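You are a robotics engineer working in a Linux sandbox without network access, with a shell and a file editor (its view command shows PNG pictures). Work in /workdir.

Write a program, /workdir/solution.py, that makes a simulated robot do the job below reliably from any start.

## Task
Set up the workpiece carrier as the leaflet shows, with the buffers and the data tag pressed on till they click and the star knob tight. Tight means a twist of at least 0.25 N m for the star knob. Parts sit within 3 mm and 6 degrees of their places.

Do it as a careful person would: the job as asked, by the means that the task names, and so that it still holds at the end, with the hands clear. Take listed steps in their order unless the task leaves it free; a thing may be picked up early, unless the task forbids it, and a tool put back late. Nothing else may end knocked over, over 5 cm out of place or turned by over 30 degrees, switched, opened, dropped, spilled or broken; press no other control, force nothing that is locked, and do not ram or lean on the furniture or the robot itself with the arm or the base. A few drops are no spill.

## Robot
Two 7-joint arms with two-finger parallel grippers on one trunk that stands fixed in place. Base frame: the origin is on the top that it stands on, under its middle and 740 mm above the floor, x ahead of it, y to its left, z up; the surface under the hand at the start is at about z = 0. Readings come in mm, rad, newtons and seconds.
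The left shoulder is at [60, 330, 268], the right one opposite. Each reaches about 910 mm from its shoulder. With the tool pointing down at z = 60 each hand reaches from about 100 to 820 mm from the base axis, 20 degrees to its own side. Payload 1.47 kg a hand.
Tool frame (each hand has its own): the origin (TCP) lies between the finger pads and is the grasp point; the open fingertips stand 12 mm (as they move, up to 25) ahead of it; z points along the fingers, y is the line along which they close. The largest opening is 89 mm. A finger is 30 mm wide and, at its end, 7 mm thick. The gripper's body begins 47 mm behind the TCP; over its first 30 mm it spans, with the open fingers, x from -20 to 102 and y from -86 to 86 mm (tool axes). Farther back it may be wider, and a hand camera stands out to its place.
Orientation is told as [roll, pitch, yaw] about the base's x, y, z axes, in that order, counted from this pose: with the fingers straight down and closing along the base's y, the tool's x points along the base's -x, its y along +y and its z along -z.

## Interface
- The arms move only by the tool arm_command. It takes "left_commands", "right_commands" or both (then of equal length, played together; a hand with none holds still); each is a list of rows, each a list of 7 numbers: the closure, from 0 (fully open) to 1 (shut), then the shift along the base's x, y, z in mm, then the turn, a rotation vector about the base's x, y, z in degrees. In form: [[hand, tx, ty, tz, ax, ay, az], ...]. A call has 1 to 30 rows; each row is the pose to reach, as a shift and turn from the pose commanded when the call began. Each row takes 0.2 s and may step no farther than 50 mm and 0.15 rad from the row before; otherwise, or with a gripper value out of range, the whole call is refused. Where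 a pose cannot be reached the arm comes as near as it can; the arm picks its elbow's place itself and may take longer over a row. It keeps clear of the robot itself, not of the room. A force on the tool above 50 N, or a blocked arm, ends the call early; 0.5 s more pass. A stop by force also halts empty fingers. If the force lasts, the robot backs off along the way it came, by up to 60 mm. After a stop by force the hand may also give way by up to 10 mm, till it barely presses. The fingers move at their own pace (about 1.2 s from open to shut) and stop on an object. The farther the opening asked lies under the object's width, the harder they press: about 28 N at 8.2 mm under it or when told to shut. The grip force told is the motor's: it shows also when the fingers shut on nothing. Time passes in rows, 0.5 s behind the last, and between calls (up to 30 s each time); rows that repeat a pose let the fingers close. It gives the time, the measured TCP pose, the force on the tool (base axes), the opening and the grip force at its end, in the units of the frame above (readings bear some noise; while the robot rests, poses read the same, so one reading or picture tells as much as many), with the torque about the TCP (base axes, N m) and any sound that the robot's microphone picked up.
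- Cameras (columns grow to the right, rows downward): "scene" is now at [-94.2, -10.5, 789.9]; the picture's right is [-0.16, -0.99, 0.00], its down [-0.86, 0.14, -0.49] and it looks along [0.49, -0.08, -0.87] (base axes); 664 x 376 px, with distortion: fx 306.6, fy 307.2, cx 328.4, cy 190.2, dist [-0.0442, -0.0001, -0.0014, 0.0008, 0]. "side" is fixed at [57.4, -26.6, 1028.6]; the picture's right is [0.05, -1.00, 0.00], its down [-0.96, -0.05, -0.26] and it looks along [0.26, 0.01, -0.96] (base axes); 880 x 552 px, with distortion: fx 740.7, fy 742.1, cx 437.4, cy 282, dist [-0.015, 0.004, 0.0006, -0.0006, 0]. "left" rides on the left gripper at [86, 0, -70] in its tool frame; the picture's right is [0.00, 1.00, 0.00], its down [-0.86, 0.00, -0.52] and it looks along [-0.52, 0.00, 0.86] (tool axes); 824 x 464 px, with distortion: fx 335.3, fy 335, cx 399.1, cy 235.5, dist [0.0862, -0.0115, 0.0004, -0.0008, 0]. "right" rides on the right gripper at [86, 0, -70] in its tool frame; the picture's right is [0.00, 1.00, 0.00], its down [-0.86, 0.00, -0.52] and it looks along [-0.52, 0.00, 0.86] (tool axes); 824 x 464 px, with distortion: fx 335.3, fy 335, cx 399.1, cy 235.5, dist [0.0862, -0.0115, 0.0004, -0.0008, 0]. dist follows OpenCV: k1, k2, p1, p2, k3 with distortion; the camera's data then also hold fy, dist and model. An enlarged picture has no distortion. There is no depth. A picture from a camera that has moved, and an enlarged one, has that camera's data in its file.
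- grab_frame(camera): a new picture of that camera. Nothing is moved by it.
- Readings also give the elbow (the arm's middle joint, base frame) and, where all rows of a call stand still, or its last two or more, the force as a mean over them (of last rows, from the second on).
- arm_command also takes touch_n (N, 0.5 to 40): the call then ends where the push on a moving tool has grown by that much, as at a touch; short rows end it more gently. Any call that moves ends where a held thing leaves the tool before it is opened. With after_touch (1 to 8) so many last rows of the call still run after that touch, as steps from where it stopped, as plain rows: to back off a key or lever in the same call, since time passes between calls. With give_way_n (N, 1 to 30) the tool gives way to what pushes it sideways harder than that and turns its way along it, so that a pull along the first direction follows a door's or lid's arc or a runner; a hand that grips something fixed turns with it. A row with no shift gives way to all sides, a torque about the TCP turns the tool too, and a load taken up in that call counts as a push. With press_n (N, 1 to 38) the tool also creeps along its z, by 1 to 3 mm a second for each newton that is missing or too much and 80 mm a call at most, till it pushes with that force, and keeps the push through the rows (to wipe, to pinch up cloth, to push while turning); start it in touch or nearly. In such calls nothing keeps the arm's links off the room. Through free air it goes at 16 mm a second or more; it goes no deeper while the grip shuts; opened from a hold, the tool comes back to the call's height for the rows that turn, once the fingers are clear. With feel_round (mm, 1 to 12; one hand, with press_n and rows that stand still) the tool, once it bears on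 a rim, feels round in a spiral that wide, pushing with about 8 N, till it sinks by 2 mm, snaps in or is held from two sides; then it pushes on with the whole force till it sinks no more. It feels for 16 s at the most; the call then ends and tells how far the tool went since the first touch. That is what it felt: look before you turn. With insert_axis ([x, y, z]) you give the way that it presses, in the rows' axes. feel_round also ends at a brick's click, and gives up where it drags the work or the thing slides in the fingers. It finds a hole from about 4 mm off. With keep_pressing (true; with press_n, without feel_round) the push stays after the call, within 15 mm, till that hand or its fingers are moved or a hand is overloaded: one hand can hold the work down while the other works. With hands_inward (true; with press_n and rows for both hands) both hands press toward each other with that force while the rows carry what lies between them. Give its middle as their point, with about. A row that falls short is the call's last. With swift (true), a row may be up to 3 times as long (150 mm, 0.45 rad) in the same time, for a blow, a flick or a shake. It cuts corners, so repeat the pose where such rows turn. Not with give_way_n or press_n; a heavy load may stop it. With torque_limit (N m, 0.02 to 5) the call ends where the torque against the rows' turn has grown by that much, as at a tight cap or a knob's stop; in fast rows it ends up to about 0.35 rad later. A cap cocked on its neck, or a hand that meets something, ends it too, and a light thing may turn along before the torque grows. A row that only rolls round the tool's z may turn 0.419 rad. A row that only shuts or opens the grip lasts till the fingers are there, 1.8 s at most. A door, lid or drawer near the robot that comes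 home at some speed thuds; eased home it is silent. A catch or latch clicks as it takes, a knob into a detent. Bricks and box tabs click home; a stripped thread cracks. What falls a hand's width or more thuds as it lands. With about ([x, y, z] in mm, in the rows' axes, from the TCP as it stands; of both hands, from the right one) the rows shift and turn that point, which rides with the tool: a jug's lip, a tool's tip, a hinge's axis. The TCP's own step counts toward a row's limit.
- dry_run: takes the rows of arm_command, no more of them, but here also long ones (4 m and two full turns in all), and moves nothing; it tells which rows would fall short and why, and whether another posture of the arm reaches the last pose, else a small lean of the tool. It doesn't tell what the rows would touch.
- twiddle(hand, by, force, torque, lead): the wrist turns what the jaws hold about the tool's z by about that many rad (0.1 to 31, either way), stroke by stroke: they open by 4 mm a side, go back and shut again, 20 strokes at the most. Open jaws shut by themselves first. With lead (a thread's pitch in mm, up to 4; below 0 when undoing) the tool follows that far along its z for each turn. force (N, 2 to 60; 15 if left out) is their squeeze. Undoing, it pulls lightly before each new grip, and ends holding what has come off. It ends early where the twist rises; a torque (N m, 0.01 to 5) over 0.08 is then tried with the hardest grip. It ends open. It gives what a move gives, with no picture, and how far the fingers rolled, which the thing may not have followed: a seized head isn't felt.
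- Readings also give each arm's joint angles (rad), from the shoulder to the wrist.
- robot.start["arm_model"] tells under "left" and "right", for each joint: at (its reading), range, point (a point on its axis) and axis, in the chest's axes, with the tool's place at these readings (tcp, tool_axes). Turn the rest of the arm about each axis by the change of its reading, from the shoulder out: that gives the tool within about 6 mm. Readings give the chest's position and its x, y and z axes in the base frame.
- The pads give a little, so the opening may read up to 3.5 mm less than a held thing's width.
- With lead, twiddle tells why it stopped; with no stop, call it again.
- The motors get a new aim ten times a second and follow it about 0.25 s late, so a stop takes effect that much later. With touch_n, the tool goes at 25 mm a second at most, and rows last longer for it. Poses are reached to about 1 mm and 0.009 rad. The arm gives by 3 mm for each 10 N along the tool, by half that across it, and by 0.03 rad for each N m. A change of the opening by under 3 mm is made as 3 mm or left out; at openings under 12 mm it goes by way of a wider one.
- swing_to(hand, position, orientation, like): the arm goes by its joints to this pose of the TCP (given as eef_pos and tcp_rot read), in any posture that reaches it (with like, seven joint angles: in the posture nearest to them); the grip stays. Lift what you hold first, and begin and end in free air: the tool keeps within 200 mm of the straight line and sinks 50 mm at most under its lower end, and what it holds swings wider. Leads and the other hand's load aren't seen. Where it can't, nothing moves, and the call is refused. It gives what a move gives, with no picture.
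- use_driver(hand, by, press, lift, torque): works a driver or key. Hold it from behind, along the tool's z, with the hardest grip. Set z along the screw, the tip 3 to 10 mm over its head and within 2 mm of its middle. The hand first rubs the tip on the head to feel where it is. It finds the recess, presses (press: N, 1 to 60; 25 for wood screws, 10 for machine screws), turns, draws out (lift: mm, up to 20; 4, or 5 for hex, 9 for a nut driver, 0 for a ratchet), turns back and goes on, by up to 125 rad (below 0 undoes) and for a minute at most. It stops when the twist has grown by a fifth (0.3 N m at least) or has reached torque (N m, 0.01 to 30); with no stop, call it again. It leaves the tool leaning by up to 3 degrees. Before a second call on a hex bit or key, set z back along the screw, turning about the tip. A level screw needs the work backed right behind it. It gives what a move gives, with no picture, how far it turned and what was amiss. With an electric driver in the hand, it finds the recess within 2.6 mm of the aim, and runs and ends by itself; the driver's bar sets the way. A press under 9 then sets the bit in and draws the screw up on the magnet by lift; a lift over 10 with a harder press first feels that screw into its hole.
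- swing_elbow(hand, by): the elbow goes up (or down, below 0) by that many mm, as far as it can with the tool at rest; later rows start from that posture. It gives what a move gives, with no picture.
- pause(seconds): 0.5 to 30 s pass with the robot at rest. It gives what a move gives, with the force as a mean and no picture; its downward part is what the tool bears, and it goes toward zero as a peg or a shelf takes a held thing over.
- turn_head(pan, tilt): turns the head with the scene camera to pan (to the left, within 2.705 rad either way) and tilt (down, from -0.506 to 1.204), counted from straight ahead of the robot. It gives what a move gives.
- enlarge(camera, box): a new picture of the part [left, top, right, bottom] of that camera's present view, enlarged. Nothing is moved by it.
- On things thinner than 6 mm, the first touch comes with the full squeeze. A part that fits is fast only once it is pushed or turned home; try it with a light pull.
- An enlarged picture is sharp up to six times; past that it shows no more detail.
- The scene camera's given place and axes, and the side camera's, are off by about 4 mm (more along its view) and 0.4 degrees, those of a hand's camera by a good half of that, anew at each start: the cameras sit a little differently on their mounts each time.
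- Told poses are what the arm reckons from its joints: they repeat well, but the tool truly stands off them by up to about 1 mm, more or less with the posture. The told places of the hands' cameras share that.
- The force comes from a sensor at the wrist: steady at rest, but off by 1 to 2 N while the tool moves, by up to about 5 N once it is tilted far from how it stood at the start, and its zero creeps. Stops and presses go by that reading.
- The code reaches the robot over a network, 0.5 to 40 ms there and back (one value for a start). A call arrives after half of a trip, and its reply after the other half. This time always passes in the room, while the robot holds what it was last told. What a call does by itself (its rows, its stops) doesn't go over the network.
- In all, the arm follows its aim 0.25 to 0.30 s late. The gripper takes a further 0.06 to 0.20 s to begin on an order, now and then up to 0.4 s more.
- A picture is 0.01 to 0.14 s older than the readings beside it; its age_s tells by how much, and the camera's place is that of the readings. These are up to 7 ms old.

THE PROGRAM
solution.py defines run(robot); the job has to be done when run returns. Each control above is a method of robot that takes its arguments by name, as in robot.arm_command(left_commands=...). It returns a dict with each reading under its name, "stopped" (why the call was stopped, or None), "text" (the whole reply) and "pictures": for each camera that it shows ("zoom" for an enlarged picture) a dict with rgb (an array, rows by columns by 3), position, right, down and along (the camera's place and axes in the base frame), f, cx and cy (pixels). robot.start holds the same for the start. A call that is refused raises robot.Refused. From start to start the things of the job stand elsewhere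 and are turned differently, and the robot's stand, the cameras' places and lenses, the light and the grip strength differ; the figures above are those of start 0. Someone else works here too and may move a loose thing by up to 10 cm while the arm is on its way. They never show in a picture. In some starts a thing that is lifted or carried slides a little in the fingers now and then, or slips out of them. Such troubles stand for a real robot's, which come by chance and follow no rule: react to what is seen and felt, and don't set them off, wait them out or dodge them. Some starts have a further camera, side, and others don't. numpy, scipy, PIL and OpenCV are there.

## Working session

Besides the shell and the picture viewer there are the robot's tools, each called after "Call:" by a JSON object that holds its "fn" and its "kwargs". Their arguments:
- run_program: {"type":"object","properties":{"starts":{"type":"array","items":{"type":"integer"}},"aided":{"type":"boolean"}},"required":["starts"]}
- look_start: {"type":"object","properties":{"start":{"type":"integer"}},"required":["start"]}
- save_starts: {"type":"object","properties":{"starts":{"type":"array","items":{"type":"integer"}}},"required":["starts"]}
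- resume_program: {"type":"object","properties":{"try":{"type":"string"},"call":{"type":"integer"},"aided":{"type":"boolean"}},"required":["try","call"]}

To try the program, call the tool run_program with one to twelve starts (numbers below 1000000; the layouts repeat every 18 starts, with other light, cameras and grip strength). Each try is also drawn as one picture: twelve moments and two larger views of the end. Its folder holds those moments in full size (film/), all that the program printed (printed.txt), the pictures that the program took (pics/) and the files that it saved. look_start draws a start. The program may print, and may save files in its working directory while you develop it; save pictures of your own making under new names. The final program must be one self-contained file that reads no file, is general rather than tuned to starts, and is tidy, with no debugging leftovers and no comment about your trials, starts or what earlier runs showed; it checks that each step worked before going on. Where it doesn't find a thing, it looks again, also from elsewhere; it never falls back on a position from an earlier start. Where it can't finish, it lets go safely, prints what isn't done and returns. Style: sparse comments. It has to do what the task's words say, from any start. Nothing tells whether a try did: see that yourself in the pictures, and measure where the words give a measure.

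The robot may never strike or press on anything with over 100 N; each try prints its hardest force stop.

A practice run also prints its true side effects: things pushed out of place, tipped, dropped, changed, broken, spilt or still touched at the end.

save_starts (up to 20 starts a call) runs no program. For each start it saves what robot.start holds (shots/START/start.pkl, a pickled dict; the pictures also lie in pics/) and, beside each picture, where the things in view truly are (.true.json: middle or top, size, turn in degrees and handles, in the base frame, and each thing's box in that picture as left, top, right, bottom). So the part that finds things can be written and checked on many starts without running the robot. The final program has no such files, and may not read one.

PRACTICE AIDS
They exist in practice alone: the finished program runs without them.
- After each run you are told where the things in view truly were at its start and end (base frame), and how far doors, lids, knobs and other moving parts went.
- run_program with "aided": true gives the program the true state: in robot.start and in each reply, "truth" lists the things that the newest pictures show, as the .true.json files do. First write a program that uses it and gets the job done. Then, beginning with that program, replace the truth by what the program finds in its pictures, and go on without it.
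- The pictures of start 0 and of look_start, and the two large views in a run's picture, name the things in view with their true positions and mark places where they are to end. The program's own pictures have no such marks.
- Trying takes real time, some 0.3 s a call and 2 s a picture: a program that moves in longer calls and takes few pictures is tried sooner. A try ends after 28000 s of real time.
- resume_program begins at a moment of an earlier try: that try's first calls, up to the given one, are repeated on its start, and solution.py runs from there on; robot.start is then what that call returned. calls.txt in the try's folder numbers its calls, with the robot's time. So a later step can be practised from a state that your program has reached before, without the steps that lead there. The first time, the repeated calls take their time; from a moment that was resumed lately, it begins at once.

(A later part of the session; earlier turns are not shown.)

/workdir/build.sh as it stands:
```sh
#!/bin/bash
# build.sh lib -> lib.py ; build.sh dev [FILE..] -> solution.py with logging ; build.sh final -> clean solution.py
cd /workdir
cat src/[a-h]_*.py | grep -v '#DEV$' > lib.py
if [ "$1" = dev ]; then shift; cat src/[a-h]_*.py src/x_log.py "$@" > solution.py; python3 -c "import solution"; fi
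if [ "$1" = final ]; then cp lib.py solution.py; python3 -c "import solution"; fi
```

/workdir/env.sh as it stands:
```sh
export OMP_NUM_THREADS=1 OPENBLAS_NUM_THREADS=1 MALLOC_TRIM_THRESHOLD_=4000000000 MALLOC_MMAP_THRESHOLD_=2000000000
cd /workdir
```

```bash
cd /workdir && cat src/h_job.py
```

```text
# ---------------------------------------------------------------- the job

# The leaflet's steps: the part and its seat on the carrier.
STEPS = ([('buffer', (*at, PLATE_TOP)) for at in STUDS] + [('tag', (*TAG_PEG, PLATE_TOP))]
         + [('bush', (*at, 6)) for at in BUSH_HOLES]
         + [('thin pin', (*BUSH_HOLES[0], 11)), ('thick pin', (*BUSH_HOLES[1], 11))]
         + [('nest', (0, 0, 41)), ('washer', (0, 0, 57)), ('knob', (0, 0, 65))])
# How high above its seat a part meets its post or hole, and how low it has to get to count as threaded on.
MEETS = {'buffer': 15, 'tag': 9, 'bush': 14, 'thin pin': 18, 'thick pin': 18, 'nest': 36, 'washer': 20, 'knob': 12}
ENTERED = {'buffer': 8, 'tag': 4, 'bush': 4, 'thin pin': 6, 'thick pin': 6, 'nest': 4, 'washer': 6, 'knob': 10.3}
HOVER = 18
PATIENCE = 9
FASTENED = ('buffer', 'tag', 'knob')
PRESS_N = (33, 40)
KNOB_TORQUE = 0.4
KNOB_LEVEL = STEPS[-1][1][2] + height('knob') + fingertip(40) - 13
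THREAD_PITCH = 1.25


def pick(cell, thing, plan, views):
    hand = plan.hand
    view = cell.close_up(hand, thing.centre, 1.3 if thing.kind == 'nest' else 2.5)
    solids, before = cell.solids(but=thing), thing.T
    alone = refine(Thing(thing.kind, before), [view], (3, 2, 1), (2, 2, 0.5, 0.01, 0.01, 0.03), solids)
    share, length = edge_support(alone, [view], solids)
    log('pregrasp', view.n, round(share, 2), round(length), alone.centre - thing.centre) #DEV
    log_views('pregrasp', [view], [alone], thing.centre) #DEV
    if share < 0.3 and length > 30:
        raise Trouble(f'the {thing.kind} has moved')
    settle(thing, views + [view], solids)
    goal = shifted(plan.pick, thing.centre - apply(before, UP * height(thing.kind) / 2))
    hand.move(backed(goal, APPROACH))
    stopped = hand.shift(goal[:3, 3] - hand.T[:3, 3], step=4, touch_n=7)
    log('  down', goal[:3, 3] - hand.T[:3, 3], bool(stopped), thing.centre, round(thing.tilt)) #DEV
    if (goal[:3, 3] - hand.T[:3, 3]) @ goal[:3, 2] > 2.5:
        raise Trouble(f'the fingers met something beside the {thing.kind}')
    if stopped:
        hand.shift(-goal[:3, 2])
    hand.set_opening(plan.grip.width - 9)
    log('  shut', hand.gap, plan.grip.width, hand.reading('wrist_force')) #DEV
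    if not -5 < hand.gap - plan.grip.width < 3:
        raise Trouble(f'the {thing.kind} is not between the fingers')
    hand.held, hand.origin = thing, hand.T
    hand.grip = inverse(plan.grip.T @ pose(apply(inverse(goal), hand.T[:3, 3]) * [1, 0, 1]))
    if hand.shift(UP * 30, step=5, touch_n=15) or not hand.holds():
        raise Trouble(f'the {thing.kind} did not come along')


def let_go(hand, opening):
    if hand.held:
        hand.held.T, hand.held.squeeze = hand.T @ hand.grip, 1.0
    hand.set_opening(opening)
    hand.held = None
    hand.shift(-APPROACH * hand.T[:3, 2])


def carry(hand, goal, then):
    if not hand.go(goal, then):
        hand.park()
        if not hand.go(goal, then):
            raise Trouble(f'there is no way to carry the {hand.held.kind}')
    hand.raise_elbow()
    if not hand.holds():
        raise Trouble(f'the {hand.held.kind} slipped out')


def set_down(hand, place):
    carry(hand, shifted(place, UP * 30), [place])
    if not hand.shift(-UP * 22, step=5, touch_n=5):
        hand.shift(place[:3, 3] - hand.T[:3, 3] - UP, step=1.2, touch_n=3)
    log('set down', place[:3, 3] - hand.T[:3, 3], bool(hand.cell.reply['stopped']), hand.reading('wrist_force')) #DEV
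    let_go(hand, hand.gap + 11)


def track_carrier(cell, view, covers):
    """The carrier's pose as this view shows it, with the view's own error in height and slant."""
    known = cell.first('carrier').T
    carrier = refine(Thing('carrier', known), [view], (5, 3.5, 2.5, 1.5, 1, 0.8), (1.5, 1.5, 0.7, 0.0015, 0.0015, 0.01),
                     covers, cell.fitted())
    riders = [Thing(thing.kind, carrier.T @ thing.seat) for thing in cell.fitted()]
    share, length = edge_support(carrier, [view], covers + solids_of(riders))
    log('carrier', view.n, round(share, 2), round(length), carrier.T[:3, 3] - known[:3, 3], round(heading(carrier.T) - heading(known), 2)) #DEV
    if share < 0.45 * length / (length + 10):
        raise Trouble('the carrier has moved')
    cell.move_carrier(pose(carrier.T[:3, 3] * [1, 1, 0], turn_z(heading(carrier.T))))
    return carrier.T


def measure_held(hand, view):
    """Finds the part between the fingers, where it may have slid or turned."""
    part, options = hand.held, []
    spin = 0.004 if part.kind in PLATES else 0.1
    for slid, tilt, freedom in [(0, 0, 0.004)] + [(slid, tilt, 0.15) for slid in (0, 6) for tilt in (0, -10, 10)]:
        option = Thing(part.kind, shifted(hand.T, -UP * slid) @ pose(R=turn_y(tilt)) @ hand.grip)
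        option.squeeze = min((hand.gap + 0.8) / 38, 1) if part.kind == 'buffer' else 1
        refine(option, [view], (5, 3, 2, 1.3, 0.8), (2, 0.7, 2, 0.002, freedom, spin))
        options.append((edge_support(option, [view])[0] - 0.07 * bool(options), option))
    share, best = max(options, key=rating)
    log('in hand', round(share, 2), np.array([o[0] for o in options]), (inverse(hand.T) @ best.T - hand.grip)[:3, 3], round(best.tilt, 1)) #DEV
    if share < 0.35:
        raise Trouble(f'the {part.kind} has shifted in the fingers')
    part.T, part.squeeze, hand.grip = best.T, best.squeeze, inverse(hand.T) @ best.T


def aim(cell, hand, seat):
    """Measures the held part and the carrier in one picture; gives the tool's pose with the part in its seat."""
    part = hand.held
    view = cell.close_up(hand, apply(hand.T @ hand.grip, UP * height(part.kind) / 2), 1.3)
    measure_held(hand, view)
    home = track_carrier(cell, view, part.solids()) @ seat
    log_views('aim', [view], [part, Thing('carrier', home @ inverse(seat))]) #DEV
    if part.kind in PROFILES:
        home = pose(home[:3, 3], turn_onto(part.axis, UP) @ part.T[:3, :3])
    return home @ inverse(hand.grip)


def lower(hand, goal, force):
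    """Lowers the held part till it bears with that force; gives the height that is left to the goal."""
    hand.shift(UP * (goal[2, 3] - hand.T[2, 3] - 1.5), step=1.6, touch_n=force)
    log('  lower', force, hand.T[:3, 3] - goal[:3, 3], bool(hand.cell.reply['stopped'])) #DEV
    if not hand.holds():
        raise Trouble(f'the {hand.held.kind} slipped out')
    return hand.T[2, 3] - goal[2, 3]


def insert(cell, hand, seat):
    """Lowers the held part into its seat; where it meets the rim, aims anew and then probes round."""
    kind, hover = hand.held.kind, hand.T
    for offsets in (np.zeros((1, 3)), np.zeros((1, 3)), circle(5) * 1.3, circle(8) * 2.4):
        goal = aim(cell, hand, seat)
        for offset in offsets:
            above = shifted(goal, UP * (MEETS[kind] + 4) + offset)
            hand.move(above)
            if norm(above[:2, 3] - hand.T[:2, 3]) > 0.4:
                hand.move(above)
            if any(lower(hand, goal, force) <= ENTERED[kind] for force in (6, 15)):
                return
            if hand.shift(UP * (above[2, 3] - hand.T[2, 3]), step=3, touch_n=15):
                raise Trouble(f'the {kind} is jammed')
        hand.shift(UP * (hover[2, 3] - hand.T[2, 3]))
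    raise Trouble(f'the {kind} does not go into its seat')


def screw_on(cell, hand):
    """Turns the knob till the twist has risen; tells whether it has."""
    for _ in range(6):
        reply = cell.call('twiddle', hand=hand.name, by=31, force=25, torque=KNOB_TORQUE, lead=THREAD_PITCH)
        log('  twiddle', hand.T[:3, 3], reply['stopped']) #DEV
        hand.opening, hand.held = hand.gap, None
        if reply['stopped']:
            return 'torque asked' in reply['stopped']
        hand.shift(UP * min(KNOB_LEVEL - hand.T[2, 3], 0), step=3, touch_n=6)
    return False


def check_seat(cell, hand, thing, seat):
    point = apply(cell.first('carrier').T @ seat, UP * height(thing.kind))
    steep = angle_between((hand.T @ CAMERA)[:3, 3] - point, UP) < 18
    view = steep and cell.look(hand, point, 1.6) or cell.close_up(hand, point, 1.3)
    thing.seat, solids = None, cell.solids(but=thing)
    home = track_carrier(cell, view, thing.solids()) @ seat

    def fitting(T):
        option = refine(Thing(thing.kind, T), [view], (3, 2, 1.2, 0.8), (0.1, 0.1, 5, 0.001, 0.001, 0.3), solids)
        share, length = edge_support(option, [view], solids)
        return (share - 0.3) * length, share, option

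    allowed = ENTERED[thing.kind] if thing.kind in FASTENED and not cell.fast else 2.5
    guesses = itertools.product(np.arange(0, allowed, 3.5), range(0, 60 if thing.kind == 'knob' else 1, 15))
    score, share, seen = max((fitting(home @ pose(UP * lift, turn_z(spin))) for lift, spin in guesses),
                             key=lambda option: option[1])
    log('seat', thing.kind, round(share, 2), seen.T[:3, 3] - home[:3, 3], round(seen.tilt, 1)) #DEV
    log_views('seat', [view], [seen, cell.first('carrier')]) #DEV
    if share < 0.42 or not -2.5 < seen.T[2, 3] - home[2, 3] < allowed:
        raise Trouble(f'the {thing.kind} is not in its seat')
    if thing.kind in REVERSAL and fitting(reversed_pose(seen))[0] > score + 3:
        raise Trouble(f'the {thing.kind} may be upside down')
    thing.seat, thing.T = seat, cell.first('carrier').T @ seat


def fit(cell, plan, seat):
    hand, thing = plan.hand, plan.hand.held
    carry(hand, shifted(plan.place, UP * (MEETS[thing.kind] + HOVER)), [plan.place])
    insert(cell, hand, seat)
    if thing.kind == 'knob':
        cell.fast = screw_on(cell, hand)
        thing.T = cell.first('carrier').T @ seat
    let_go(hand, max(hand.opening, hand.gap + 6, plan.grip.width + 6))
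    check_seat(cell, hand, thing, seat)


def fasten(cell, thing):
    """Presses or screws home, with an empty hand, a part that sits on its post."""
    room = cell.room(but=thing)
    opening, reach = (56, fingertip(40) - 11) if thing.kind == 'knob' else (0, fingertip(0) + 3)
    poses = [pose(thing.T[:3, 3] + UP * (height(thing.kind) + reach), tool(yaw, lean)) for yaw in range(0, 360, 30)
             for lean in ((0,) if thing.kind == 'knob' else (0, -15, 15))]
    options = [(hand.effort(T) + tightness(T, [opening], room) + 8 * abs(T[2, 0]), hand, T)
               for hand in cell.hands for T in poses]
    for cost, hand, T in sorted(options, key=rating)[:8]:
        cell.use(hand)
        hand.opening = opening
        if np.isfinite(cost) and hand.go(shifted(T, UP * 40), [T]):
            hand.set_opening(opening)
            known, seat = cell.first('carrier').T, thing.seat
            track_carrier(cell, cell.close_up(hand, thing.centre, 1.3), [])
            hand.move(shifted(cell.first('carrier').T @ inverse(known) @ T, UP * 12))
            if thing.kind == 'knob':
                hand.shift(-UP * 12, step=2, touch_n=6)
                cell.fast = screw_on(cell, hand)
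            for force in PRESS_N if thing.kind != 'knob' else ():
                if not cell.fast:
                    hand.shift(-UP * 32, step=1.2, touch_n=force)
            log('  fasten', hand.T[:3, 3] - T[:3, 3], cell.fast) #DEV
            hand.shift(UP * APPROACH)
            hand.set_opening(70)
            return check_seat(cell, hand, thing, seat)
    raise Trouble(f'the {thing.kind} is out of reach')


def shove(cell, thing):
    for hand, pushed, T, travel in itertools.islice(shoves(cell, thing), 60):
        cell.use(hand)
        hand.opening = 0
        log('shove', hand.name, pushed.kind, T[:3, 3], T[:3, 2], travel) #DEV
        if hand.go(backed(T, APPROACH), [T, shifted(T, travel)]):
            hand.set_opening(0)
            if hand.shift(T[:3, 3] - hand.T[:3, 3], step=3, touch_n=5) and norm(T[:3, 3] - hand.T[:3, 3]) > 3:
                raise Trouble(f'the fingers met something beside the {thing.kind}')
            hand.shift(travel, step=3, touch_n=8 if pushed is thing else 25)
            log('  shoved', hand.T[:3, 3] - T[:3, 3], cell.reply['stopped'], hand.reading('wrist_force')) #DEV
            pushed.T = shifted(pushed.T, (hand.T[:3, 3] - T[:3, 3]) * [1, 1, 0])
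            hand.shift(-3 * unit(travel))
            let_go(hand, 0)
            if pushed is not thing:
                cell.nudged.append(pushed.kind)
                cell.survey()
            return
    raise Trouble(f'the {thing.kind} cannot be grasped')


def handle(cell, thing, seat):
    """Takes the thing to its seat, or one stage nearer to upright."""
    views, home = cell.inspect(thing), cell.first('carrier').T @ seat
    offset = inverse(home) @ thing.T
    if (thing.tilt < 8 and norm(offset[:2, 3]) < 3.5 and (thing.kind != 'nest' or offset[0, 0] > 0.99)
            and offset[2, 3] < (ENTERED[thing.kind] + 1 if thing.kind in FASTENED else 2.5)):
        thing.seat = seat
        cell.fast &= thing.kind != 'knob' or offset[2, 3] < 2.5
        return
    for plan in plans(cell, thing, home):
        cell.use(plan.hand)
        plan.hand.opening = plan.opening
        above, onward = backed(plan.pick, APPROACH), [plan.pick, shifted(plan.pick, UP * 30)]
        log('plan', plan.hand.name, round(plan.cost, 2), 'b', plan.grip.lean, 'w', plan.grip.width, round(plan.opening - plan.grip.width), 'final' * (plan.station is None), plan.pick[:3, 2], plan.place[:3, 3].round(), plan.place[:3, 2]) #DEV
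        if plan.hand.go(above, onward) and plan.hand.in_reach(plan.hand.legs([above, *onward])):
            cell.tried.append(plan)
            pick(cell, thing, plan, views)
            if plan.station is None:
                return fit(cell, plan, seat)
            set_down(plan.hand, plan.place)
            cell.stations.append(plan.station)
            return cell.tried.pop()
    shove(cell, thing)


def recover(cell):
    """Puts back what a hand still holds and takes the hands clear."""
    for hand in cell.hands:
        try:
            if hand.held and hand.holds():
                set_down(hand, hand.origin)
        except Trouble:
            if hand.holds():
                hand.shift(-UP * 140, step=5, touch_n=4)
        if hand.held or hand.T[2, 3] < 110:
            let_go(hand, hand.gap + 10)


def presume_fallen(cell, thing, seat):
    """Takes a part that was last known in the air to have come straight down."""
    home = cell.first('carrier').T @ seat
    if norm((thing.centre - home[:3, 3])[:2]) < 6 and thing.tilt < 10:
        thing.T = home
    elif thing.centre[2] > 60:
        thing.T = shifted(thing.T, UP * (ground_level(thing.centre, cell.others(but=thing)) + 12 - thing.centre[2]))


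def choose(cell, kind, home):
    """The part for this seat: one that is already there, or else the easiest loose one."""
    loose = [thing for thing in cell.things if thing.kind == kind and thing.seat is None]
    if not loose:
        cell.ruled_out = []
        raise Trouble(f'no {kind} is in sight')
    return min(loose, key=lambda thing: (norm((thing.centre - home[:3, 3])[:2]) > 25, thing.score < 25,
                                         thing.tilt // 10, -thing.score))


def do_step(cell, kind, seat):
    cell.fast, cell.tried, cell.ruled_out, cell.stations = False, [], [], []
    thing, troubles, stale = None, 0, cell.bare is None
    for _ in range(30):
        try:
            if stale:
                cell.survey()
                log_things(cell) #DEV
                stale = False
            if thing is None or thing.seat is None:
                thing = choose(cell, kind, cell.first('carrier').T @ seat)
                handle(cell, thing, seat)
            if thing.seat is not None and kind in FASTENED and not cell.fast:
                fasten(cell, thing)
                if not cell.fast:
                    raise Trouble(f'the {kind} is not fast yet')
            if thing.seat is not None:
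                return True
        except (Trouble, ValueError) as trouble:
            print(f'{trouble}; looking again')
            log('TROUBLE', trouble) #DEV
            with contextlib.suppress(Trouble):
                recover(cell)
            if thing and thing.seat is None:
                presume_fallen(cell, thing, seat)
            troubles, stale = troubles + 1, True
            if troubles > PATIENCE:
                break
    return False


def run(robot):
    cell = Cell(robot)
    log_start(cell) #DEV
    for hand in cell.hands:
        with contextlib.suppress(Trouble):
            hand.move(pose([min(hand.T[0, 3], 400), hand.T[1, 3], 380], hand.T[:3, :3]))
    for number, (kind, at) in enumerate(STEPS):
        log('=== step', number, kind); log_step(cell, number) #DEV
        if not do_step(cell, kind, pose(at)):
            print('not done:', ', '.join(kind for kind, _ in STEPS[number:]))
            break
    for hand in cell.hands:
        with contextlib.suppress(Trouble):
            hand.park()
```

```bash
cd /workdir && cat src/e_finding.py
```

```text
# ---------------------------------------------------------------- finding things

CELL = 4.0
AREA = np.stack(np.meshgrid(np.arange(20, 700, CELL), np.arange(-620, 620, CELL), [0.0], indexing='ij'), -1)[:, :, 0]
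DOUBTFUL = 35
REVERSAL = {'buffer': 20, 'tag': 13, 'thin pin': 48, 'thick pin': 48}
TINT = {'buffer': 'black', 'thick pin': 'black', 'tag': 'yellow', 'bush': 'yellow', 'knob': 'red',
        'washer': 'plain', 'thin pin': 'plain', 'nest': 'blue'}


def plan_views(views, images, z, solids=()):
    """Each image as a map of the area at height z; NaN where its view does not see."""
    points = (AREA + UP * np.asarray(z)[..., None]).reshape(-1, 3)
    maps = [np.where(view.sees(points, solids).reshape(AREA.shape[:2]),
                     sample(image.astype(np.float32), view.project(points).reshape(*AREA.shape[:2], 2)), np.nan)
            for view, image in zip(views, images)]
    return np.array(maps)


def tint_map(views, tint, z, solids=()):
    return plan_views(views, [view.tints[tint] for view in views], z, solids)


def mean_seen(maps):
    return np.nansum(maps, 0) / np.maximum(np.isfinite(maps).sum(0), 1)


def peaks(scores, spacing, least):
    cells = np.argwhere((scores == ndimage.maximum_filter(scores, int(2 * spacing / CELL) + 1)) & (scores > least))
    return sorted(map(tuple, cells), key=lambda cell: -scores[cell])


def rectangles(filled, inner, outer, turns, least=0.25):
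    """Poses on the table at which the inner rectangle is filled and the rest of the outer one is empty."""
    reach = int(norm(outer[1][:2]) / CELL) + 3
    grid = np.stack(np.meshgrid(*[np.arange(-reach, reach + 1) * CELL] * 2, [0], indexing='ij'), -1)[:, :, 0]
    scores = []
    for turn in turns:
        inside, around = (ramp(distance(grid @ turn_z(turn), (T, half + 99 * UP, False)), CELL / 2, -CELL / 2)
                          for T, half, _ in (inner, outer))
        kernel = inside / inside.sum() - (around - inside) / (around - inside).sum()
        scores.append(cv2.filter2D(np.float32(filled), -1, np.float32(kernel), borderType=cv2.BORDER_CONSTANT))
    scores = np.array(scores)
    return [pose(AREA[i, j], turn_z(turns[scores[:, i, j].argmax()])) for i, j in peaks(scores.max(0), 60, least)]


def rate_flat(thing, views, solids, riders):
    solids = solids + solids_of(Thing(rider.kind, thing.T @ rider.seat) for rider in riders)
    refine(thing, views, (14, 9, 6, 4), UPRIGHT if thing.kind == 'nest' else FLAT, solids)
    share, length = np.transpose([own_support(thing, view, (4, 2.5, 1.5), FLAT, solids) for view in views])
    thing.score = share @ length / (length.sum() + 5)
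    return thing


def find_flat(kind, views, others, known=None, riders=()):
    """The best fit for the carrier, a board or the nest, clear of the others; None if there is none."""
    length, width, top = PLATES[kind][0]
    inner, outer = (box((0, 0, 0), (length + rim, width + rim, 0)) for rim in (0, 30))
    solids, options = solids_of(others), []
    likely = -90 if 'board' in kind else heading(known.T) if known and kind == 'carrier' else None
    if known:
        thing = rate_flat(Thing(kind, known.T), views, solids, riders)
        options.append((thing.score + 0.12, thing) if thing.score > 0.3 else (0.4, Thing(kind, known.T)))
    for level in (0, 30) if kind == 'nest' else (0,):
        filled = mean_seen(tint_map(views, TINT.get(kind, 'covered'), top + level))
        places = [T for T in rectangles(filled, inner, outer, range(0, 180, 4))
                  if all(norm(T[:2, 3] - other.T[:2, 3]) > 120 for other in others if 'nest' not in (kind, other.kind))]
        for T, turn in itertools.product(places[:4], range(0, 360, 90 if 'board' in kind else 180)):
            thing = rate_flat(Thing(kind, shifted(T, UP * level) @ pose(R=turn_z(turn))), views, solids, riders)
            askew = 0 if likely is None else 1 - np.cos(np.radians(heading(thing.T) - likely))
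            if thing.score > 0.25:
                options.append((thing.score - 0.15 * askew, thing))
    return max(options, key=rating, default=(0, None))[1]


def find_leaflet(views, solids):
    """Finds the foot of the leaflet, which faces the robot."""
    white = mean_seen(tint_map(views, 'white', 0, solids))
    places = rectangles(white, box((0, 6, 0), (420, 12, 0)), box((0, 0, 0), (450, 24, 0)), range(-130, -50, 2), 0.45)
    return [refine(Thing('leaflet', T), views, (10, 6, 4), FLAT) for T in places[:1]]


def find_clutter(views, things):
    """Boxes round whatever else covers the mat, and a map of the bare mat."""
    solids = ROBOT_SOLIDS + solids_of(things)
    maps = tint_map(views, 'covered', 0, solids)
    bare = np.nan_to_num(maps, nan=1).min(0) < 0.5
    covered = ndimage.binary_closing(~bare & np.isfinite(maps).any(0), iterations=2)
    covered = ndimage.binary_opening(covered, iterations=7)
    boxes, band = [], 8
    for row in range(0, len(covered), band):
        for run, in ndimage.find_objects(ndimage.label(covered[row:row + band].mean(0) > 0.5)[0]):
            low, high = AREA[row, run.start], AREA[row, run.stop - 1] + [band * CELL, 0, 80]
            boxes.append(box((low + high) / 2, high - low))
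    return boxes, bare


def spots(views, tint, things, clutter):
    """Places of that tint where the pictures show edges that the known things do not account for."""
    covers = ROBOT_SOLIDS + solids_of(t for t in things if t.kind not in PLATES)
    covers += [(T, half + 15, False) for T, half, _ in clutter]
    covers += [(t.T @ LABELS[t.kind][0], *LABELS[t.kind][1:]) for t in things if t.kind in LABELS]
    images = []
    for view in views:
        edges = ramp(view.edges, 0.4, 0.8).astype(np.float32)
        for thing in (t for t in things if t.kind in PLATES):
            points = outline(thing.kind, apply(inverse(thing.T), view.eye), 1)[0]
            pixels = view.project(apply(thing.T, np.vstack([points, points * [1, 1, 0]])))
            for pixel in pixels.round().astype(int).tolist():
                cv2.circle(edges, pixel, 3, 0, -1)
        grid = np.indices(edges.shape)[::-1, 1::3, 1::3].transpose(1, 2, 0)
        covered = hidden(view.ground(grid.reshape(-1, 2)), view.eye, covers + view.fingers, 4).reshape(grid.shape[:2])
        free = cv2.resize(np.float32(~covered), tuple(view.size))
        blobs = [cv2.GaussianBlur(image * free, (0, 0), width * view.scale(view.ground(view.size[None] / 2)[0]))
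                 for image, width in ((edges, 12), (np.float32(view.tints[tint]), 7))]
        images.append(np.sqrt(blobs[0] * blobs[1]))
    level = ground_level(AREA, things) + 14
    tall = ROBOT_SOLIDS + solids_of(t for t in things if t.kind == 'leaflet')
    scores = mean_seen(plan_views(views, images, level, tall))
    return [AREA[cell] + UP * level[cell] for cell in peaks(scores, 12, 0.08)]


def axis_choices(kind, perched):
    tilts = (0, 14, 27, 40, 53, 66, 78, 90, 106, 122, 140, 160, 180)
    if 'pin' in kind:
        tilts = range(0, 181, 10) if perched else (0, 90)
    counts = [max(1, round((48 if 'pin' in kind else 26) * np.sin(np.radians(tilt)))) for tilt in tilts]
    return [turn_z(360 * k / count) @ turn_y(tilt) for tilt, count in zip(tilts, counts) for k in range(count)]


@functools.lru_cache(None)
def template(kind, slant):
    """The outline and some inner points, about the thing's middle, as seen from that many degrees off its axis."""
    shape = 'plain knob' if kind == 'knob' else kind
    points, tangents, weights = round_outline(shape, turn_y(slant) @ [0, 0.01, 400], 2.5)
    levels = np.linspace(2, height(kind) - 2, 3)
    inner = np.vstack([circle(6) * 0.7 * np.interp(z, *np.array(PROFILES[kind]).T[::-1]) + UP * z for z in levels])
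    return points - UP * height(kind) / 2, tangents, weights, inner - UP * height(kind) / 2


class Patch:
    """A view's surroundings of a point, at one pixel to the mm, as evidence for edges and tints."""
    HALF = 64

    def __init__(self, view, point, solids):
        self.point, self.range = point, norm(view.eye - point)
        self.axes = turn_onto(UP, point - view.eye)
        plane = np.indices((2 * self.HALF,) * 2)[::-1].transpose(1, 2, 0) - self.HALF
        places = point + plane @ self.axes[:, :2].T
        self.seen = view.sees(places.reshape(-1, 3), solids).reshape(places.shape[:2])
        rgb = sample(view.smooth(0.8 if view.scale(point) < 2.2 else 1.6), view.project(places))
        edges = [cv2.GaussianBlur(cv2.dilate(layer, np.ones((3, 3))), (0, 0), 0.9) for layer in edge_layers(rgb)]
        edges = [layer - np.maximum(1.1 * cv2.GaussianBlur(layer, (0, 0), 5), 0.3) for layer in edges]
        self.edges = np.array(edges) * self.seen
        self.tints = tints(rgb, view.hand.mat)

    def flatten(self, offsets):
        local = offsets @ self.axes
        return local[:, :2] / (1 + local[:, 2:] / self.range)

    def scores(self, kind, turns, heights, shifts):
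        """Evidence for the thing, for each of its turns, with its middle at that height and each shift."""
        tint = np.minimum(self.tints[TINT[kind]] - 0.5, 0.5 * (TINT[kind] != 'plain')) * self.seen
        layers = np.float32(np.concatenate([self.edges, tint[None]])).ravel()
        size = 2 * self.HALF
        steps = self.flatten(shifts).round().astype(int) @ [1, size]
        result = []
        for R, z in zip(turns, heights):
            back = -self.axes[:, 2] @ R
            points, tangents, weights, inner = template(kind, 5 * round(angle_between(back, UP) / 5))
            R = R @ turn_z(np.degrees(np.arctan2(back[1], back[0])))
            pixels = self.flatten(np.vstack([points, inner]) @ R.T + UP * (z - self.point[2])).round().astype(int)
            along = tangents @ R.T @ self.axes
            layer = np.r_[np.round(np.arctan2(along[:, 0], -along[:, 1]) * 8 / np.pi).astype(int) % 8, [8] * len(inner)]
            cells = layer * size * size + (pixels + self.HALF) @ [1, size]
            result.append(np.r_[weights, [1.0] * len(inner)] @ layers.take(cells[:, None] + steps, mode='clip'))
        return np.array(result)


def resting_heights(kind, R, levels):
    """The heights of the thing's middle where it lies on one of the levels or stands in a hole there."""
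    lift = -((part_cloud(kind) - UP * height(kind) / 2) @ R[2]).min()
    sunk = [level - SHANK[kind] for level in levels if kind in SHANK and R[2, 2] > 0.99 and level > SHANK[kind]]
    return [level + lift for level in [*levels, *sunk]]


def gleam(view, pin, solids):
    """Evidence for a polished pin, whose edges are faint: it stands out from the ground all along."""
    spine = apply(pin.T, np.arange(0.5, height(pin.kind))[:, None] * UP)
    across = np.cross(pin.axis, unit(pin.centre - view.eye))
    offsets = np.r_[-22, -18, 18, 22, np.arange(-3.5, 4)]
    pixels = view.project(spine[:, None] + offsets[:, None] * unit(across))
    light = np.log(sample(view.smooth(0.8), pixels).mean(2) + 20)
    contrast = np.maximum(np.abs(light[:, 4:] - np.median(light[:, :4])).max(1), np.ptp(light[:, 4:], axis=1))
    return (2 * ramp(contrast, 0.15, 0.4) - 1.4)[view.sees(spine, solids)].sum() * norm(across)


def evidence(thing, views, solids):
    """How much of the pictures the thing explains, in mm of edge for each view that sees it."""
    total = []
    for view in views:
        share, length = own_support(thing, view, (1.5,), CAMERA_PLAY, solids)
        inner = apply(thing.T, template(thing.kind, 0)[3] + UP * height(thing.kind) / 2)
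        inner = inner[view.sees(inner, solids)]
        if len(inner) > 4:
            tint = tints(sample(view.smooth(0.8), view.project(inner)[None]), view.hand.mat)[TINT[thing.kind]].mean()
            total.append((share - 0.3) * length - 150 * max(0.55 - tint, 0)
                         + (gleam(view, thing, solids) if thing.kind == 'thin pin' else 0))
    return sum(total) / max(len(total), 1.5)


def implausibility(thing, things):
    """A penalty for a thing that floats, sinks into another or leans on nothing."""
    points = apply(thing.T, part_cloud(thing.kind))
    room = np.min([distance(points, solid) for solid in solids_of(things) + ROBOT_SOLIDS], 0)
    holes = (apply(t.T, [x, y, 0]) for t in things if t.kind in PLATES for x, y, _ in PLATES[t.kind][1])
    if (thing.kind in SHANK and abs(thing.axis[2]) > 0.98 and thing.T[2, 3] > 3
            and any(norm((hole - thing.centre)[:2]) < 4 for hole in holes)):
        return 6 * (thing.tilt > 100)
    misfit = max(abs(min(room.min(), points[:, 2].min())) - 2.5, 0)
    leaning = room[points[:, 2] > points[:, 2].min() + 4].min() < 3
    resting = min(abs(thing.tilt - tilt) for tilt in RESTING_TILTS[thing.kind]) < 8
    return 6 * misfit + 20 * (not leaning and not resting) + 6 * (thing.tilt > 100)


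def ranked(things):
    return sorted(things, key=lambda thing: -thing.score)


def reversed_pose(thing):
    return thing.T @ pose(UP * REVERSAL[thing.kind], turn_y(180))


def judged(kind, T, views, things):
    solids = ROBOT_SOLIDS + solids_of(things)
    thing = refine(Thing(kind, T), views, (3, 2, 1.5, 1), (5, 5, 5, 0.1, 0.1, 0.3), solids)
    if kind == 'washer' and thing.tilt > 90:
        thing.T = thing.T @ pose(UP * height(kind), turn_y(180))
    thing.score = evidence(thing, views, solids) - implausibility(thing, things)
    return thing


def search(kinds, point, views, things, keep=3, perched=False):
    """Poses of things of these kinds that rest near the point, the best first; perched ones may rest on others."""
    views = [view for view in views if view.sees(point + circle(6) * 10, ROBOT_SOLIDS).sum() > 2]
    covers = ROBOT_SOLIDS + solids_of(t for t in things if t.kind not in PLATES)
    patches = [Patch(view, point, covers) for view in views]
    shifts = np.stack(np.meshgrid(*[np.arange(-16, 17, 1.6)] * 2, [0]), -1).reshape(-1, 3)
    under = [t for t in things if t.kind in PROFILES and t.tilt < 5 and norm((t.centre - point)[:2]) < 20]
    levels = {*ground_level(point + shifts, things), *(t.T[2, 3] + height(t.kind) for t in under)}
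    found = []
    for kind in kinds if views else ():
        turns, heights = zip(*[(R, z + lift) for R in axis_choices(kind, perched)
                               for z in resting_heights(kind, R, levels)
                               for lift in ((-9, -5, 0, 5) if perched else (0,))])
        scores = sum(patch.scores(kind, turns, heights, shifts) for patch in patches)
        taken = []
        for k in np.argsort(-scores.max(1)):
            if all(angle_between(turns[k][:, 2], turns[j][:, 2]) > 20 or abs(heights[k] - heights[j]) > 5
                   for j in taken):
                taken.append(k)
            if len(taken) == keep:
                break
        options = [judged(kind, pose([*(point + shifts[scores[k].argmax()])[:2], heights[k]], turns[k] @ turn_z(spin))
                          @ pose(-UP * height(kind) / 2), views, things)
                   for k in taken for spin in ((0, 20, 40) if kind == 'knob' else (0,))]
        for _ in range(3 * (kind in REVERSAL)):
            best = ranked(options)[0]
            options.append(judged(kind, reversed_pose(best), views, things))
            if options[-1].score < best.score:
                break
        found += options
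    return ranked(found)


def find_parts(views, wanted, things, clutter, ruled_out=(), remembered=()):
    """Finds the wanted number of each kind of round part among the known things."""
    parts = []
    for tint in ('red', 'yellow', 'black', 'plain'):
        kinds = [kind for kind in wanted if wanted[kind] and TINT[kind] == tint and kind in PROFILES]
        if not kinds:
            continue
        most = 14 if tint == 'plain' else sum(wanted[kind] for kind in kinds) + 4
        places = spots(views, tint, things + parts, clutter)[:most]
        options = [thing for point in places for thing in search(kinds, point, views, things + parts)]
        for thing in ranked(options + [thing for thing in remembered if thing.kind in kinds]):
            taken = parts + [other for other in ruled_out if other.kind == thing.kind]
            if (thing.score > 0 and sum(part.kind == thing.kind for part in parts) < wanted[thing.kind]
                    and all(norm(thing.centre - other.centre) > 20 for other in taken)):
                parts.append(thing)
    return parts


def identify(thing, views, things, clutter=()):
    """Explanations of what close views show at the thing's place, or else nearby; the best first."""
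    if thing.kind == 'nest':
        options = [refine(Thing('nest', thing.T @ pose(R=turn_z(turn) @ turn_y(tilt))), views, (8, 5, 3, 2, 1))
                   for turn in (0, 180) for tilt in (0, -10, 10)]
        for option in options:
            option.score = 150 * (edge_support(option, views, solids_of(things))[0] - 0.25)
        return ranked(options)
    alike = [kind for kind in KIT if TINT[kind] == TINT[thing.kind]]
    options = ranked(search(alike, thing.centre, views, things, 4) + [judged(thing.kind, thing.T, views, things)])
    if options[0].score < DOUBTFUL:
        options = ranked(options + search([thing.kind], thing.centre, views, things, 6, perched=True)
                         + find_parts(views, {thing.kind: 1}, things, clutter))
    if norm(options[0].centre - thing.centre) > 8:
        options = ranked(options + search(alike, options[0].centre, views, things, 4))
    return options


def settle(thing, views, solids):
    """Takes a thing that nearly stands or lies for one that does so exactly, and fits it again."""
    nearest = 90 * round(thing.tilt / 90)
    freedom = (5, 5, 5, 0.1, 0.1, 0.3)
    if abs(thing.tilt - nearest) < (3 if thing.kind == 'nest' else 7):
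        axis = unit(thing.axis * ([1, 1, 0] if nearest == 90 else UP))
        thing.T = pose(thing.centre - axis * height(thing.kind) / 2, turn_onto(thing.axis, axis) @ thing.T[:3, :3])
        freedom = freedom if nearest == 90 else UPRIGHT
    return refine(thing, views, (1.5, 1, 0.8), freedom, solids)
```

```bash
cd /workdir && cat src/g_cell.py src/b_things.py
```

```text
# ---------------------------------------------------------------- looking

# Poses from which a hand sees its half of the table: x, y, z, bearing and lean; each round looks from elsewhere.
SURVEYS = [((335, 290, 380, 180, 19), (255, 135, 390, 0, 12)),
           ((345, 400, 385, 180, 24), (290, 140, 390, 0, 5)),
           ((330, 170, 385, 180, 22), (300, 380, 390, 0, 10))]
PLATE_KINDS = ('carrier', 'board B', 'board A')


def zoom_box(T, point, zoom):
    """The part of a hand camera's picture that lies round the point."""
    local = apply(inverse(T @ CAMERA), point)
    ray = local[:2] / local[2]
    half = np.array([412, 232]) / zoom
    middle = np.clip([399, 235] + 335 * ray * (1 + 0.08 * ray @ ray), half, [824, 464] - half)
    return [int(value) for value in np.r_[middle - half, middle + half]]


def view_pose(eye, point, yaw):
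    """A pose of the tool whose camera, at eye, has the point well clear of the fingers; None if it would not."""
    sight = turn_z(-yaw) @ (point - eye)
    R = tool(yaw, np.clip(23 - np.degrees(np.arctan2(sight[0], -sight[2])), 0, 55))
    T = pose(eye - R @ CAMERA[:3, 3], R)
    x, y, z = apply(inverse(T @ CAMERA), point)
    return T if abs(x) < 0.7 * z and -0.45 * z < y < 0.02 * z else None


class Cell:
    """The robot and what it knows of the things on the table."""

    def __init__(self, robot):
        self.robot, self.reply = robot, robot.start
        self.things, self.clutter, self.ruled_out, self.tried, self.stations, self.nudged = [], [], [], [], [], []
        self.fast = False
        self.bare = None
        self.rounds = itertools.cycle(SURVEYS)
        self.hands = Hand(self, 'left'), Hand(self, 'right')

    def ask(self, name, **arguments):
        try:
            reply = getattr(self.robot, name)(**arguments)
        except self.robot.Refused as refusal:
            raise Trouble(f'{name} was refused: {refusal}')
        heard = ' '.join(line for line in reply['text'].splitlines() if line.startswith('heard'))
        for sound in re.findall('snap|click|pop', heard):
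            self.fast = sound != 'pop'
        return reply

    def call(self, name, **arguments):
        self.reply = self.ask(name, **arguments)
        return self.reply

    def first(self, kind):
        return next((thing for thing in self.things if thing.kind == kind), None)

    def others(self, but=None):
        left_out = [but, *(hand.held for hand in self.hands)]
        return [thing for thing in self.things if thing not in left_out]

    def solids(self, but=None):
        return ROBOT_SOLIDS + self.clutter + self.backdrop()[:1] + solids_of(self.others(but))

    def room(self, but=None):
        return Room(KEEP_OFF + self.solids(but))

    def backdrop(self):
        """The wall, taken to stand right behind the leaflet, and the leaflet."""
        leaflet = self.first('leaflet')
        return [box((leaflet.T[0, 3] + 250, 0, 500), (100, 3000, 1000)), *leaflet.solids()] if leaflet else []

    def fitted(self):
        return [thing for thing in self.things if thing.seat is not None]

    def bare_mat(self, but):
        bare = self.bare.copy()
        for solid in solids_of(thing for thing in self.others(but) if thing.kind in KIT):
            bare &= distance(AREA * [1, 1, 0] + UP * solid[0][2, 3], solid) > 0
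        return bare

    def move_carrier(self, T):
        self.first('carrier').T = T
        for thing in self.fitted():
            thing.T = T @ thing.seat

    def use(self, hand):
        for other in self.hands:
            if other is not hand:
                other.park()

    def picture(self, hand, box):
        reply = self.ask('enlarge', camera=hand.name, box=box)
        return View(reply['pictures']['zoom'], hand, hand.T, hand.gap)

    def close_up(self, hand, point, zoom):
        return self.picture(hand, zoom_box(hand.T, point, zoom))

    def look(self, hand, point, zoom, earlier=(), high=250, out=140, yaws=(180, 135, 225, 90, 270)):
        """Goes and takes a picture of the point, from another side than the earlier ones; None if it cannot."""
        options, solids, room = [], self.solids(), self.room()
        for bearing in circle(12):
            eye = point * [1, 1, 0] + out * bearing + UP * high
            if any(angle_between(bearing, (view.eye - point) * [1, 1, 0]) < 80 for view in earlier):
                continue
            blocked = hidden(point + circle(8) * 12, eye, [s for s in solids if distance(point, s) > 3], 0).mean()
            for T in (view_pose(eye, point, yaw) for yaw in yaws):
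                if T is not None and room.clearance(T, OPEN) > 20:
                    options.append((hand.effort(T) + 2 * blocked, T))
        for cost, T in sorted(options, key=rating)[:6]:
            if np.isfinite(cost) and hand.go(T):
                return self.close_up(hand, point, zoom)
        return None

    def overview(self):
        views, poses = [], next(self.rounds)
        for hand in self.hands:
            own = []
            self.use(hand)
            for x, y, z, yaw, lean in poses:
                T = pose([x, y * hand.side, z], tool(yaw, lean))
                if not (self.things or own) or not hand.go(T):
                    hand.swing(T)
                hand.raise_elbow()
                own.append(self.picture(hand, [100, 0, 700, 338]))
            if hand.mat is None:
                hand.mat = np.mean([mat_colour(view) for view in own], 0)
            views += own
            hand.park()
        return views

    def map_table(self):
        """Finds the flat things, the leaflet and the clutter, and calibrates the cameras on them."""
        views = []
        for _ in SURVEYS:
            views += self.overview()
            flats = []
            for kind in ('nest', *PLATE_KINDS):
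                flats += filter(None, [find_flat(kind, views, flats)])
            plates, leaflet = [thing for thing in flats if thing.kind != 'nest'], find_leaflet(views, solids_of(flats))
            if leaflet and sum(plate.score > 0.36 for plate in plates) == 3:
                break
        if len(plates) < 3 or not leaflet:
            raise Trouble('the carrier, a board or the leaflet is not in sight')
        self.things = flats + leaflet
        calibrate(views + self.carrier_views(), plates, (8, 6, 4, 3, 2, 1.5, 1))
        self.clutter, self.bare = find_clutter(views, self.things)
        return views

    def survey(self):
        """Looks over the whole table for everything that is not yet fitted."""
        if self.bare is None:
            self.things = []
            views = self.map_table()
        else:
            views = self.overview()
            for kind in ('nest', *PLATE_KINDS):
                known = self.first(kind)
                flats = [t for t in self.things if t.kind in PLATES and t.kind != kind and t.seat is None]
                if known not in self.fitted():
                    found = find_flat(kind, views, flats, known, self.fitted() * (kind == 'carrier'))
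                    self.things = [thing for thing in [*self.things, found] if thing and thing is not known]
        remembered = [thing for thing in self.things if thing.kind in PROFILES and thing.seat is None]
        self.things = [thing for thing in self.things if thing not in remembered]
        for thing in self.things:
            if thing.kind in PLATES and thing.seat is None and thing.score > 0.3:
                refine(thing, views, (5, 3, 2, 1.5), UPRIGHT if thing.kind == 'nest' else FLAT, self.solids(but=thing))
        self.move_carrier(self.first('carrier').T)
        for thing in remembered:
            thing.score = min(thing.score, 22)
        wanted = {kind: count - sum(thing.kind == kind for thing in self.fitted()) for kind, count in KIT.items()}
        self.things += find_parts(views, wanted, self.things, self.clutter, self.ruled_out, remembered)

    def carrier_views(self):
        middle, views = apply(self.first('carrier').T, UP * PLATE_TOP), []
        for hand in self.hands:
            own = []
            for yaws in ((180,), (90 * hand.side, 60 * hand.side)):
                own += filter(None, [self.look(hand, middle, 1.2, own, 270, 80, yaws)])
            views += own
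            hand.park()
        return views

    def further_view(self, thing, views):
        for hand in sorted(self.hands, key=lambda hand: -hand.side * thing.centre[1]):
            self.use(hand)
            view = self.look(hand, thing.centre, 1.4 if thing.kind == 'nest' else 2.6, views)
            if view:
                return [view]
        return []

    def inspect(self, thing):
        """Looks at a loose thing from side after side, till its pose is beyond doubt, and corrects it."""
        views, others = self.further_view(thing, []), self.others(but=thing)
        for _ in range(3):
            views += self.further_view(thing, views)
            best, *rest = identify(thing, views, others, self.clutter)
            log('inspect', thing.kind, thing.centre, [v.n for v in views], [(o.kind, round(o.tilt), round(o.score)) for o in [best, *rest[:3]]], best.centre) #DEV
            if best.kind != thing.kind or best.score < 15:
                break
            rivals = [other for other in rest if other.kind != best.kind or angle_between(other.axis, best.axis) > 25
                      or other.kind == 'nest' and other.T[:3, 0] @ best.T[:3, 0] < 0]
            moved, thing.T = norm(best.centre - thing.centre), best.T
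            if moved < 25 and best.score > max([DOUBTFUL] + [rival.score + 9 for rival in rivals]):
                break
        if best.kind != thing.kind or best.score < 28:
            self.things.remove(thing)
            self.ruled_out.append(thing)
            raise Trouble(f'the {thing.kind} is not where it was seen')
        thing.T, thing.score = settle(best, views, solids_of(others)).T, best.score
        afloat = apply(thing.T, part_cloud(thing.kind))[:, 2].min() - ground_level(thing.centre, others)
        if abs(afloat) < 1.5:
            thing.T = shifted(thing.T, -UP * afloat)
        log_views('inspect', views, [thing], thing.centre) #DEV
        return views

# ---------------------------------------------------------------- the kit

# Outlines of the round things as (radius, height), from the foot up.
PROFILES = {
    'buffer': [(18.5, 0), (19, 0.5), (19, 19.5), (18.5, 20)],
    'tag': [(14.4, 0), (14.9, 0.5), (14.9, 12.3), (14.2, 13)],
    'bush': [(7.6, 0), (8.85, 1.7), (8.85, 14), (13.3, 14), (13.8, 14.5), (13.8, 22.5), (13.3, 23)],
    'thin pin': [(4.7, 0), (5.85, 1.6), (5.85, 18), (10.9, 18), (10.9, 30), (5.9, 30), (5.9, 47), (3.1, 53.5)],
    'thick pin': [(4.7, 0), (5.85, 1.6), (5.85, 18), (10.9, 18), (10.9, 30), (7.85, 30), (7.85, 47), (5, 53.5)],
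    'washer': [(15.3, 0), (15.7, 0.4), (15.7, 7.6), (15.3, 8)],
    'knob': [(9.2, 0), (9.2, 16), (20, 16), (20, 25), (17.3, 27), (5, 28)],
    'corner stud': [(5, 0), (5, 12), (3.45, 15)],
    'tag peg': [(3, 0), (3, 6), (1.4, 9)],
    'screw': [(3.85, 0), (3.85, 55), (2.8, 57)],
    'peg': [(3.65, 0), (3.65, 5), (3, 6)],
}
PROFILES['plain knob'] = PROFILES['knob']
# Radii of the circles that show on the under side and on the top.
FACE_CIRCLES = {
    'buffer': ([6, 9.5], [5.2, 9.5]), 'tag': ([4.7], [3.2, 10, 11.4]), 'bush': ([6.1], [6.1]),
    'washer': ([4.3], [4.3]), 'knob': ([5.2], []),
}
STAR_LOBE = 0.085
RESTING_TILTS = {'buffer': (0, 90, 180), 'tag': (0, 90, 180), 'bush': (0, 69, 90, 180), 'thin pin': (0, 90),
                 'thick pin': (0, 90), 'washer': (0, 180), 'knob': (0, 58, 90, 180)}
SHANK = {'bush': 14, 'thin pin': 18, 'thick pin': 18}
KIT = {'buffer': 4, 'tag': 1, 'bush': 2, 'thin pin': 1, 'thick pin': 1, 'nest': 1, 'washer': 1, 'knob': 1}
PLATE_TOP = 20.0
STUDS = [(84, 64), (-84, 64), (-84, -64), (84, -64)]
TAG_PEG = (0, -57)
BUSH_HOLES = [(-36, 0), (36, 0)]

# Flat things: size, circles on the top as (x, y, radius), and what stands on the top.
PLATES = {
    'carrier': ((200, 160, PLATE_TOP), [(*at, 9.15) for at in BUSH_HOLES] + [(*TAG_PEG, 15.4), (*TAG_PEG, 18.5)],
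                [('corner stud', at) for at in STUDS] + [('tag peg', TAG_PEG), ('screw', (0, 0))]),
    'board A': ((190, 220, 12), [],
                [('peg', (x, y)) for x in (-45, 45) for y in (0, 65)] + [('peg', (x, -60)) for x in (-60, 0, 60)]),
    'board B': ((200, 220, 24), [(-60, -5, 9.5), (60, -5, 9.5), (-30, -62, 6.5), (30, -62, 6.5)], []),
    'nest': ((180, 48, 16), [(-71, 0, 10), (-36, 0, 6.0), (0, 0, 4.3), (36, 0, 7.9), (71, 0, 10)], []),
}
LABELS = {'carrier': box((0, 56, PLATE_TOP), (100, 6, 0)), 'board A': box((0, -101, 12), (84, 6, 0)),
          'board B': box((0, -101, 24), (84, 6, 0))}
LEAFLET = pose((0, 48, 132.5), rot([np.radians(-20), 0, 0])), np.array([210, 1, 141.0]), False


def profile_solids(kind, x=0, y=0, z=0):
    profile = PROFILES[kind]
    return [cylinder(x, y, max(r0, r1) * (1 + STAR_LOBE * (kind == 'knob' and r1 > 12)), z + z0, z + z1)
            for (r0, z0), (r1, z1) in zip(profile, profile[1:]) if z1 > z0]


@functools.lru_cache(None)
def own_solids(kind):
    if kind == 'leaflet':
        return [LEAFLET, (pose((0, 192, 0), turn_z(180)) @ LEAFLET[0], *LEAFLET[1:])]
    if kind in PROFILES:
        return profile_solids(kind)
    size, _, posts = PLATES[kind]
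    solids = [box((0, 0, size[2] / 2), size)]
    solids += [cylinder(*at, PROFILES[post][0][0], 0, size[2] + height(post)) for post, at in posts]
    if kind == 'board B':
        solids += [box((x, 65, 15), (8, 64, 30)) for x in (-50, 50)]
    return solids


def height(kind):
    if kind == 'leaflet':
        return 265
    return PROFILES[kind][-1][1] if kind in PROFILES else PLATES[kind][0][2]


ROBOT_SOLIDS = [cylinder(0, 0, 62, 0, 130), cylinder(-20, 0, 40, 0, 800)] + [
    cylinder(60, y, *shape) for y in (-330, 330) for shape in ((64, 0, 12), (50, 0, 190), (75, 190, 330))]
# The robot lets no hand come closer to the arms' columns than this.
KEEP_OFF = [cylinder(60, y, radius, low, 330) for y in (-330, 330) for radius, low in ((72, 0), (77, 40))]


class Thing:
    def __init__(self, kind, T, score=0.0):
        self.kind, self.T, self.score = kind, T, score
        self.seat = None
        self.squeeze = 1.0

    @property
    def axis(self):
        return self.T[:3, 2]

    @property
    def centre(self):
        return apply(self.T, [0, 0, height(self.kind) / 2])

    @property
    def tilt(self):
        return angle_between(self.axis, UP)

    def solids(self):
        return [(self.T @ T, half, is_round) for T, half, is_round in own_solids(self.kind)]


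def solids_of(things):
    return [solid for thing in things for solid in thing.solids()]


def ground_level(points, things):
    """The height of the plate or table under the points."""
    level = np.zeros(points.shape[:-1])
    for thing in things:
        if thing.kind in PLATES:
            length, width, top = PLATES[thing.kind][0]
            over = (np.abs(apply(inverse(thing.T), points)[..., :2]) < [length / 2, width / 2]).all(-1)
            level = np.maximum(level, over * (thing.T[2, 3] + top))
    return level
```

```bash
cd /workdir && . ./env.sh && ./build.sh final && wc -l solution.py && grep -nE '#DEV|\blog(_[a-z]+)?\(|truth|pickle|open\(' solution.py | head; awk 'length>120' solution.py | wc -l; grep -n 'print(' solution.py; head -30 solution.py; cp -r src v/src_037
```

```text
2084 solution.py
718:    r, g, b = np.log(colours + 8).T
725:    r, g, b = np.moveaxis(np.log(rgb / mat + 0.08), -1, 0)
739:    shades = np.log(rgb + 30)
1138:    light = np.log(sample(view.smooth(0.8), pixels).mean(2) + 20)
0
2062:            print(f'{trouble}; looking again')
2080:            print('not done:', ', '.join(kind for kind, _ in STEPS[number:]))
"""Sets up the workpiece carrier: buffers, tag, bushes, pins, nest plate, washer, star knob.

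Lengths are in mm. A pose is a 4 x 4 matrix. A thing's frame has its origin in the middle of
its foot and its z along the way that is up once it is fitted.
"""
import contextlib
import functools
import heapq
import itertools
import math
import re
import warnings
from typing import NamedTuple

import cv2
import numpy as np
from scipy import ndimage
from scipy.spatial.transform import Rotation


# ---------------------------------------------------------------- geometry

IDENTITY = np.eye(3)
UP = IDENTITY[2]
DOWN = np.diag([-1.0, 1.0, -1.0])


def rating(option):
    return option[0]
```

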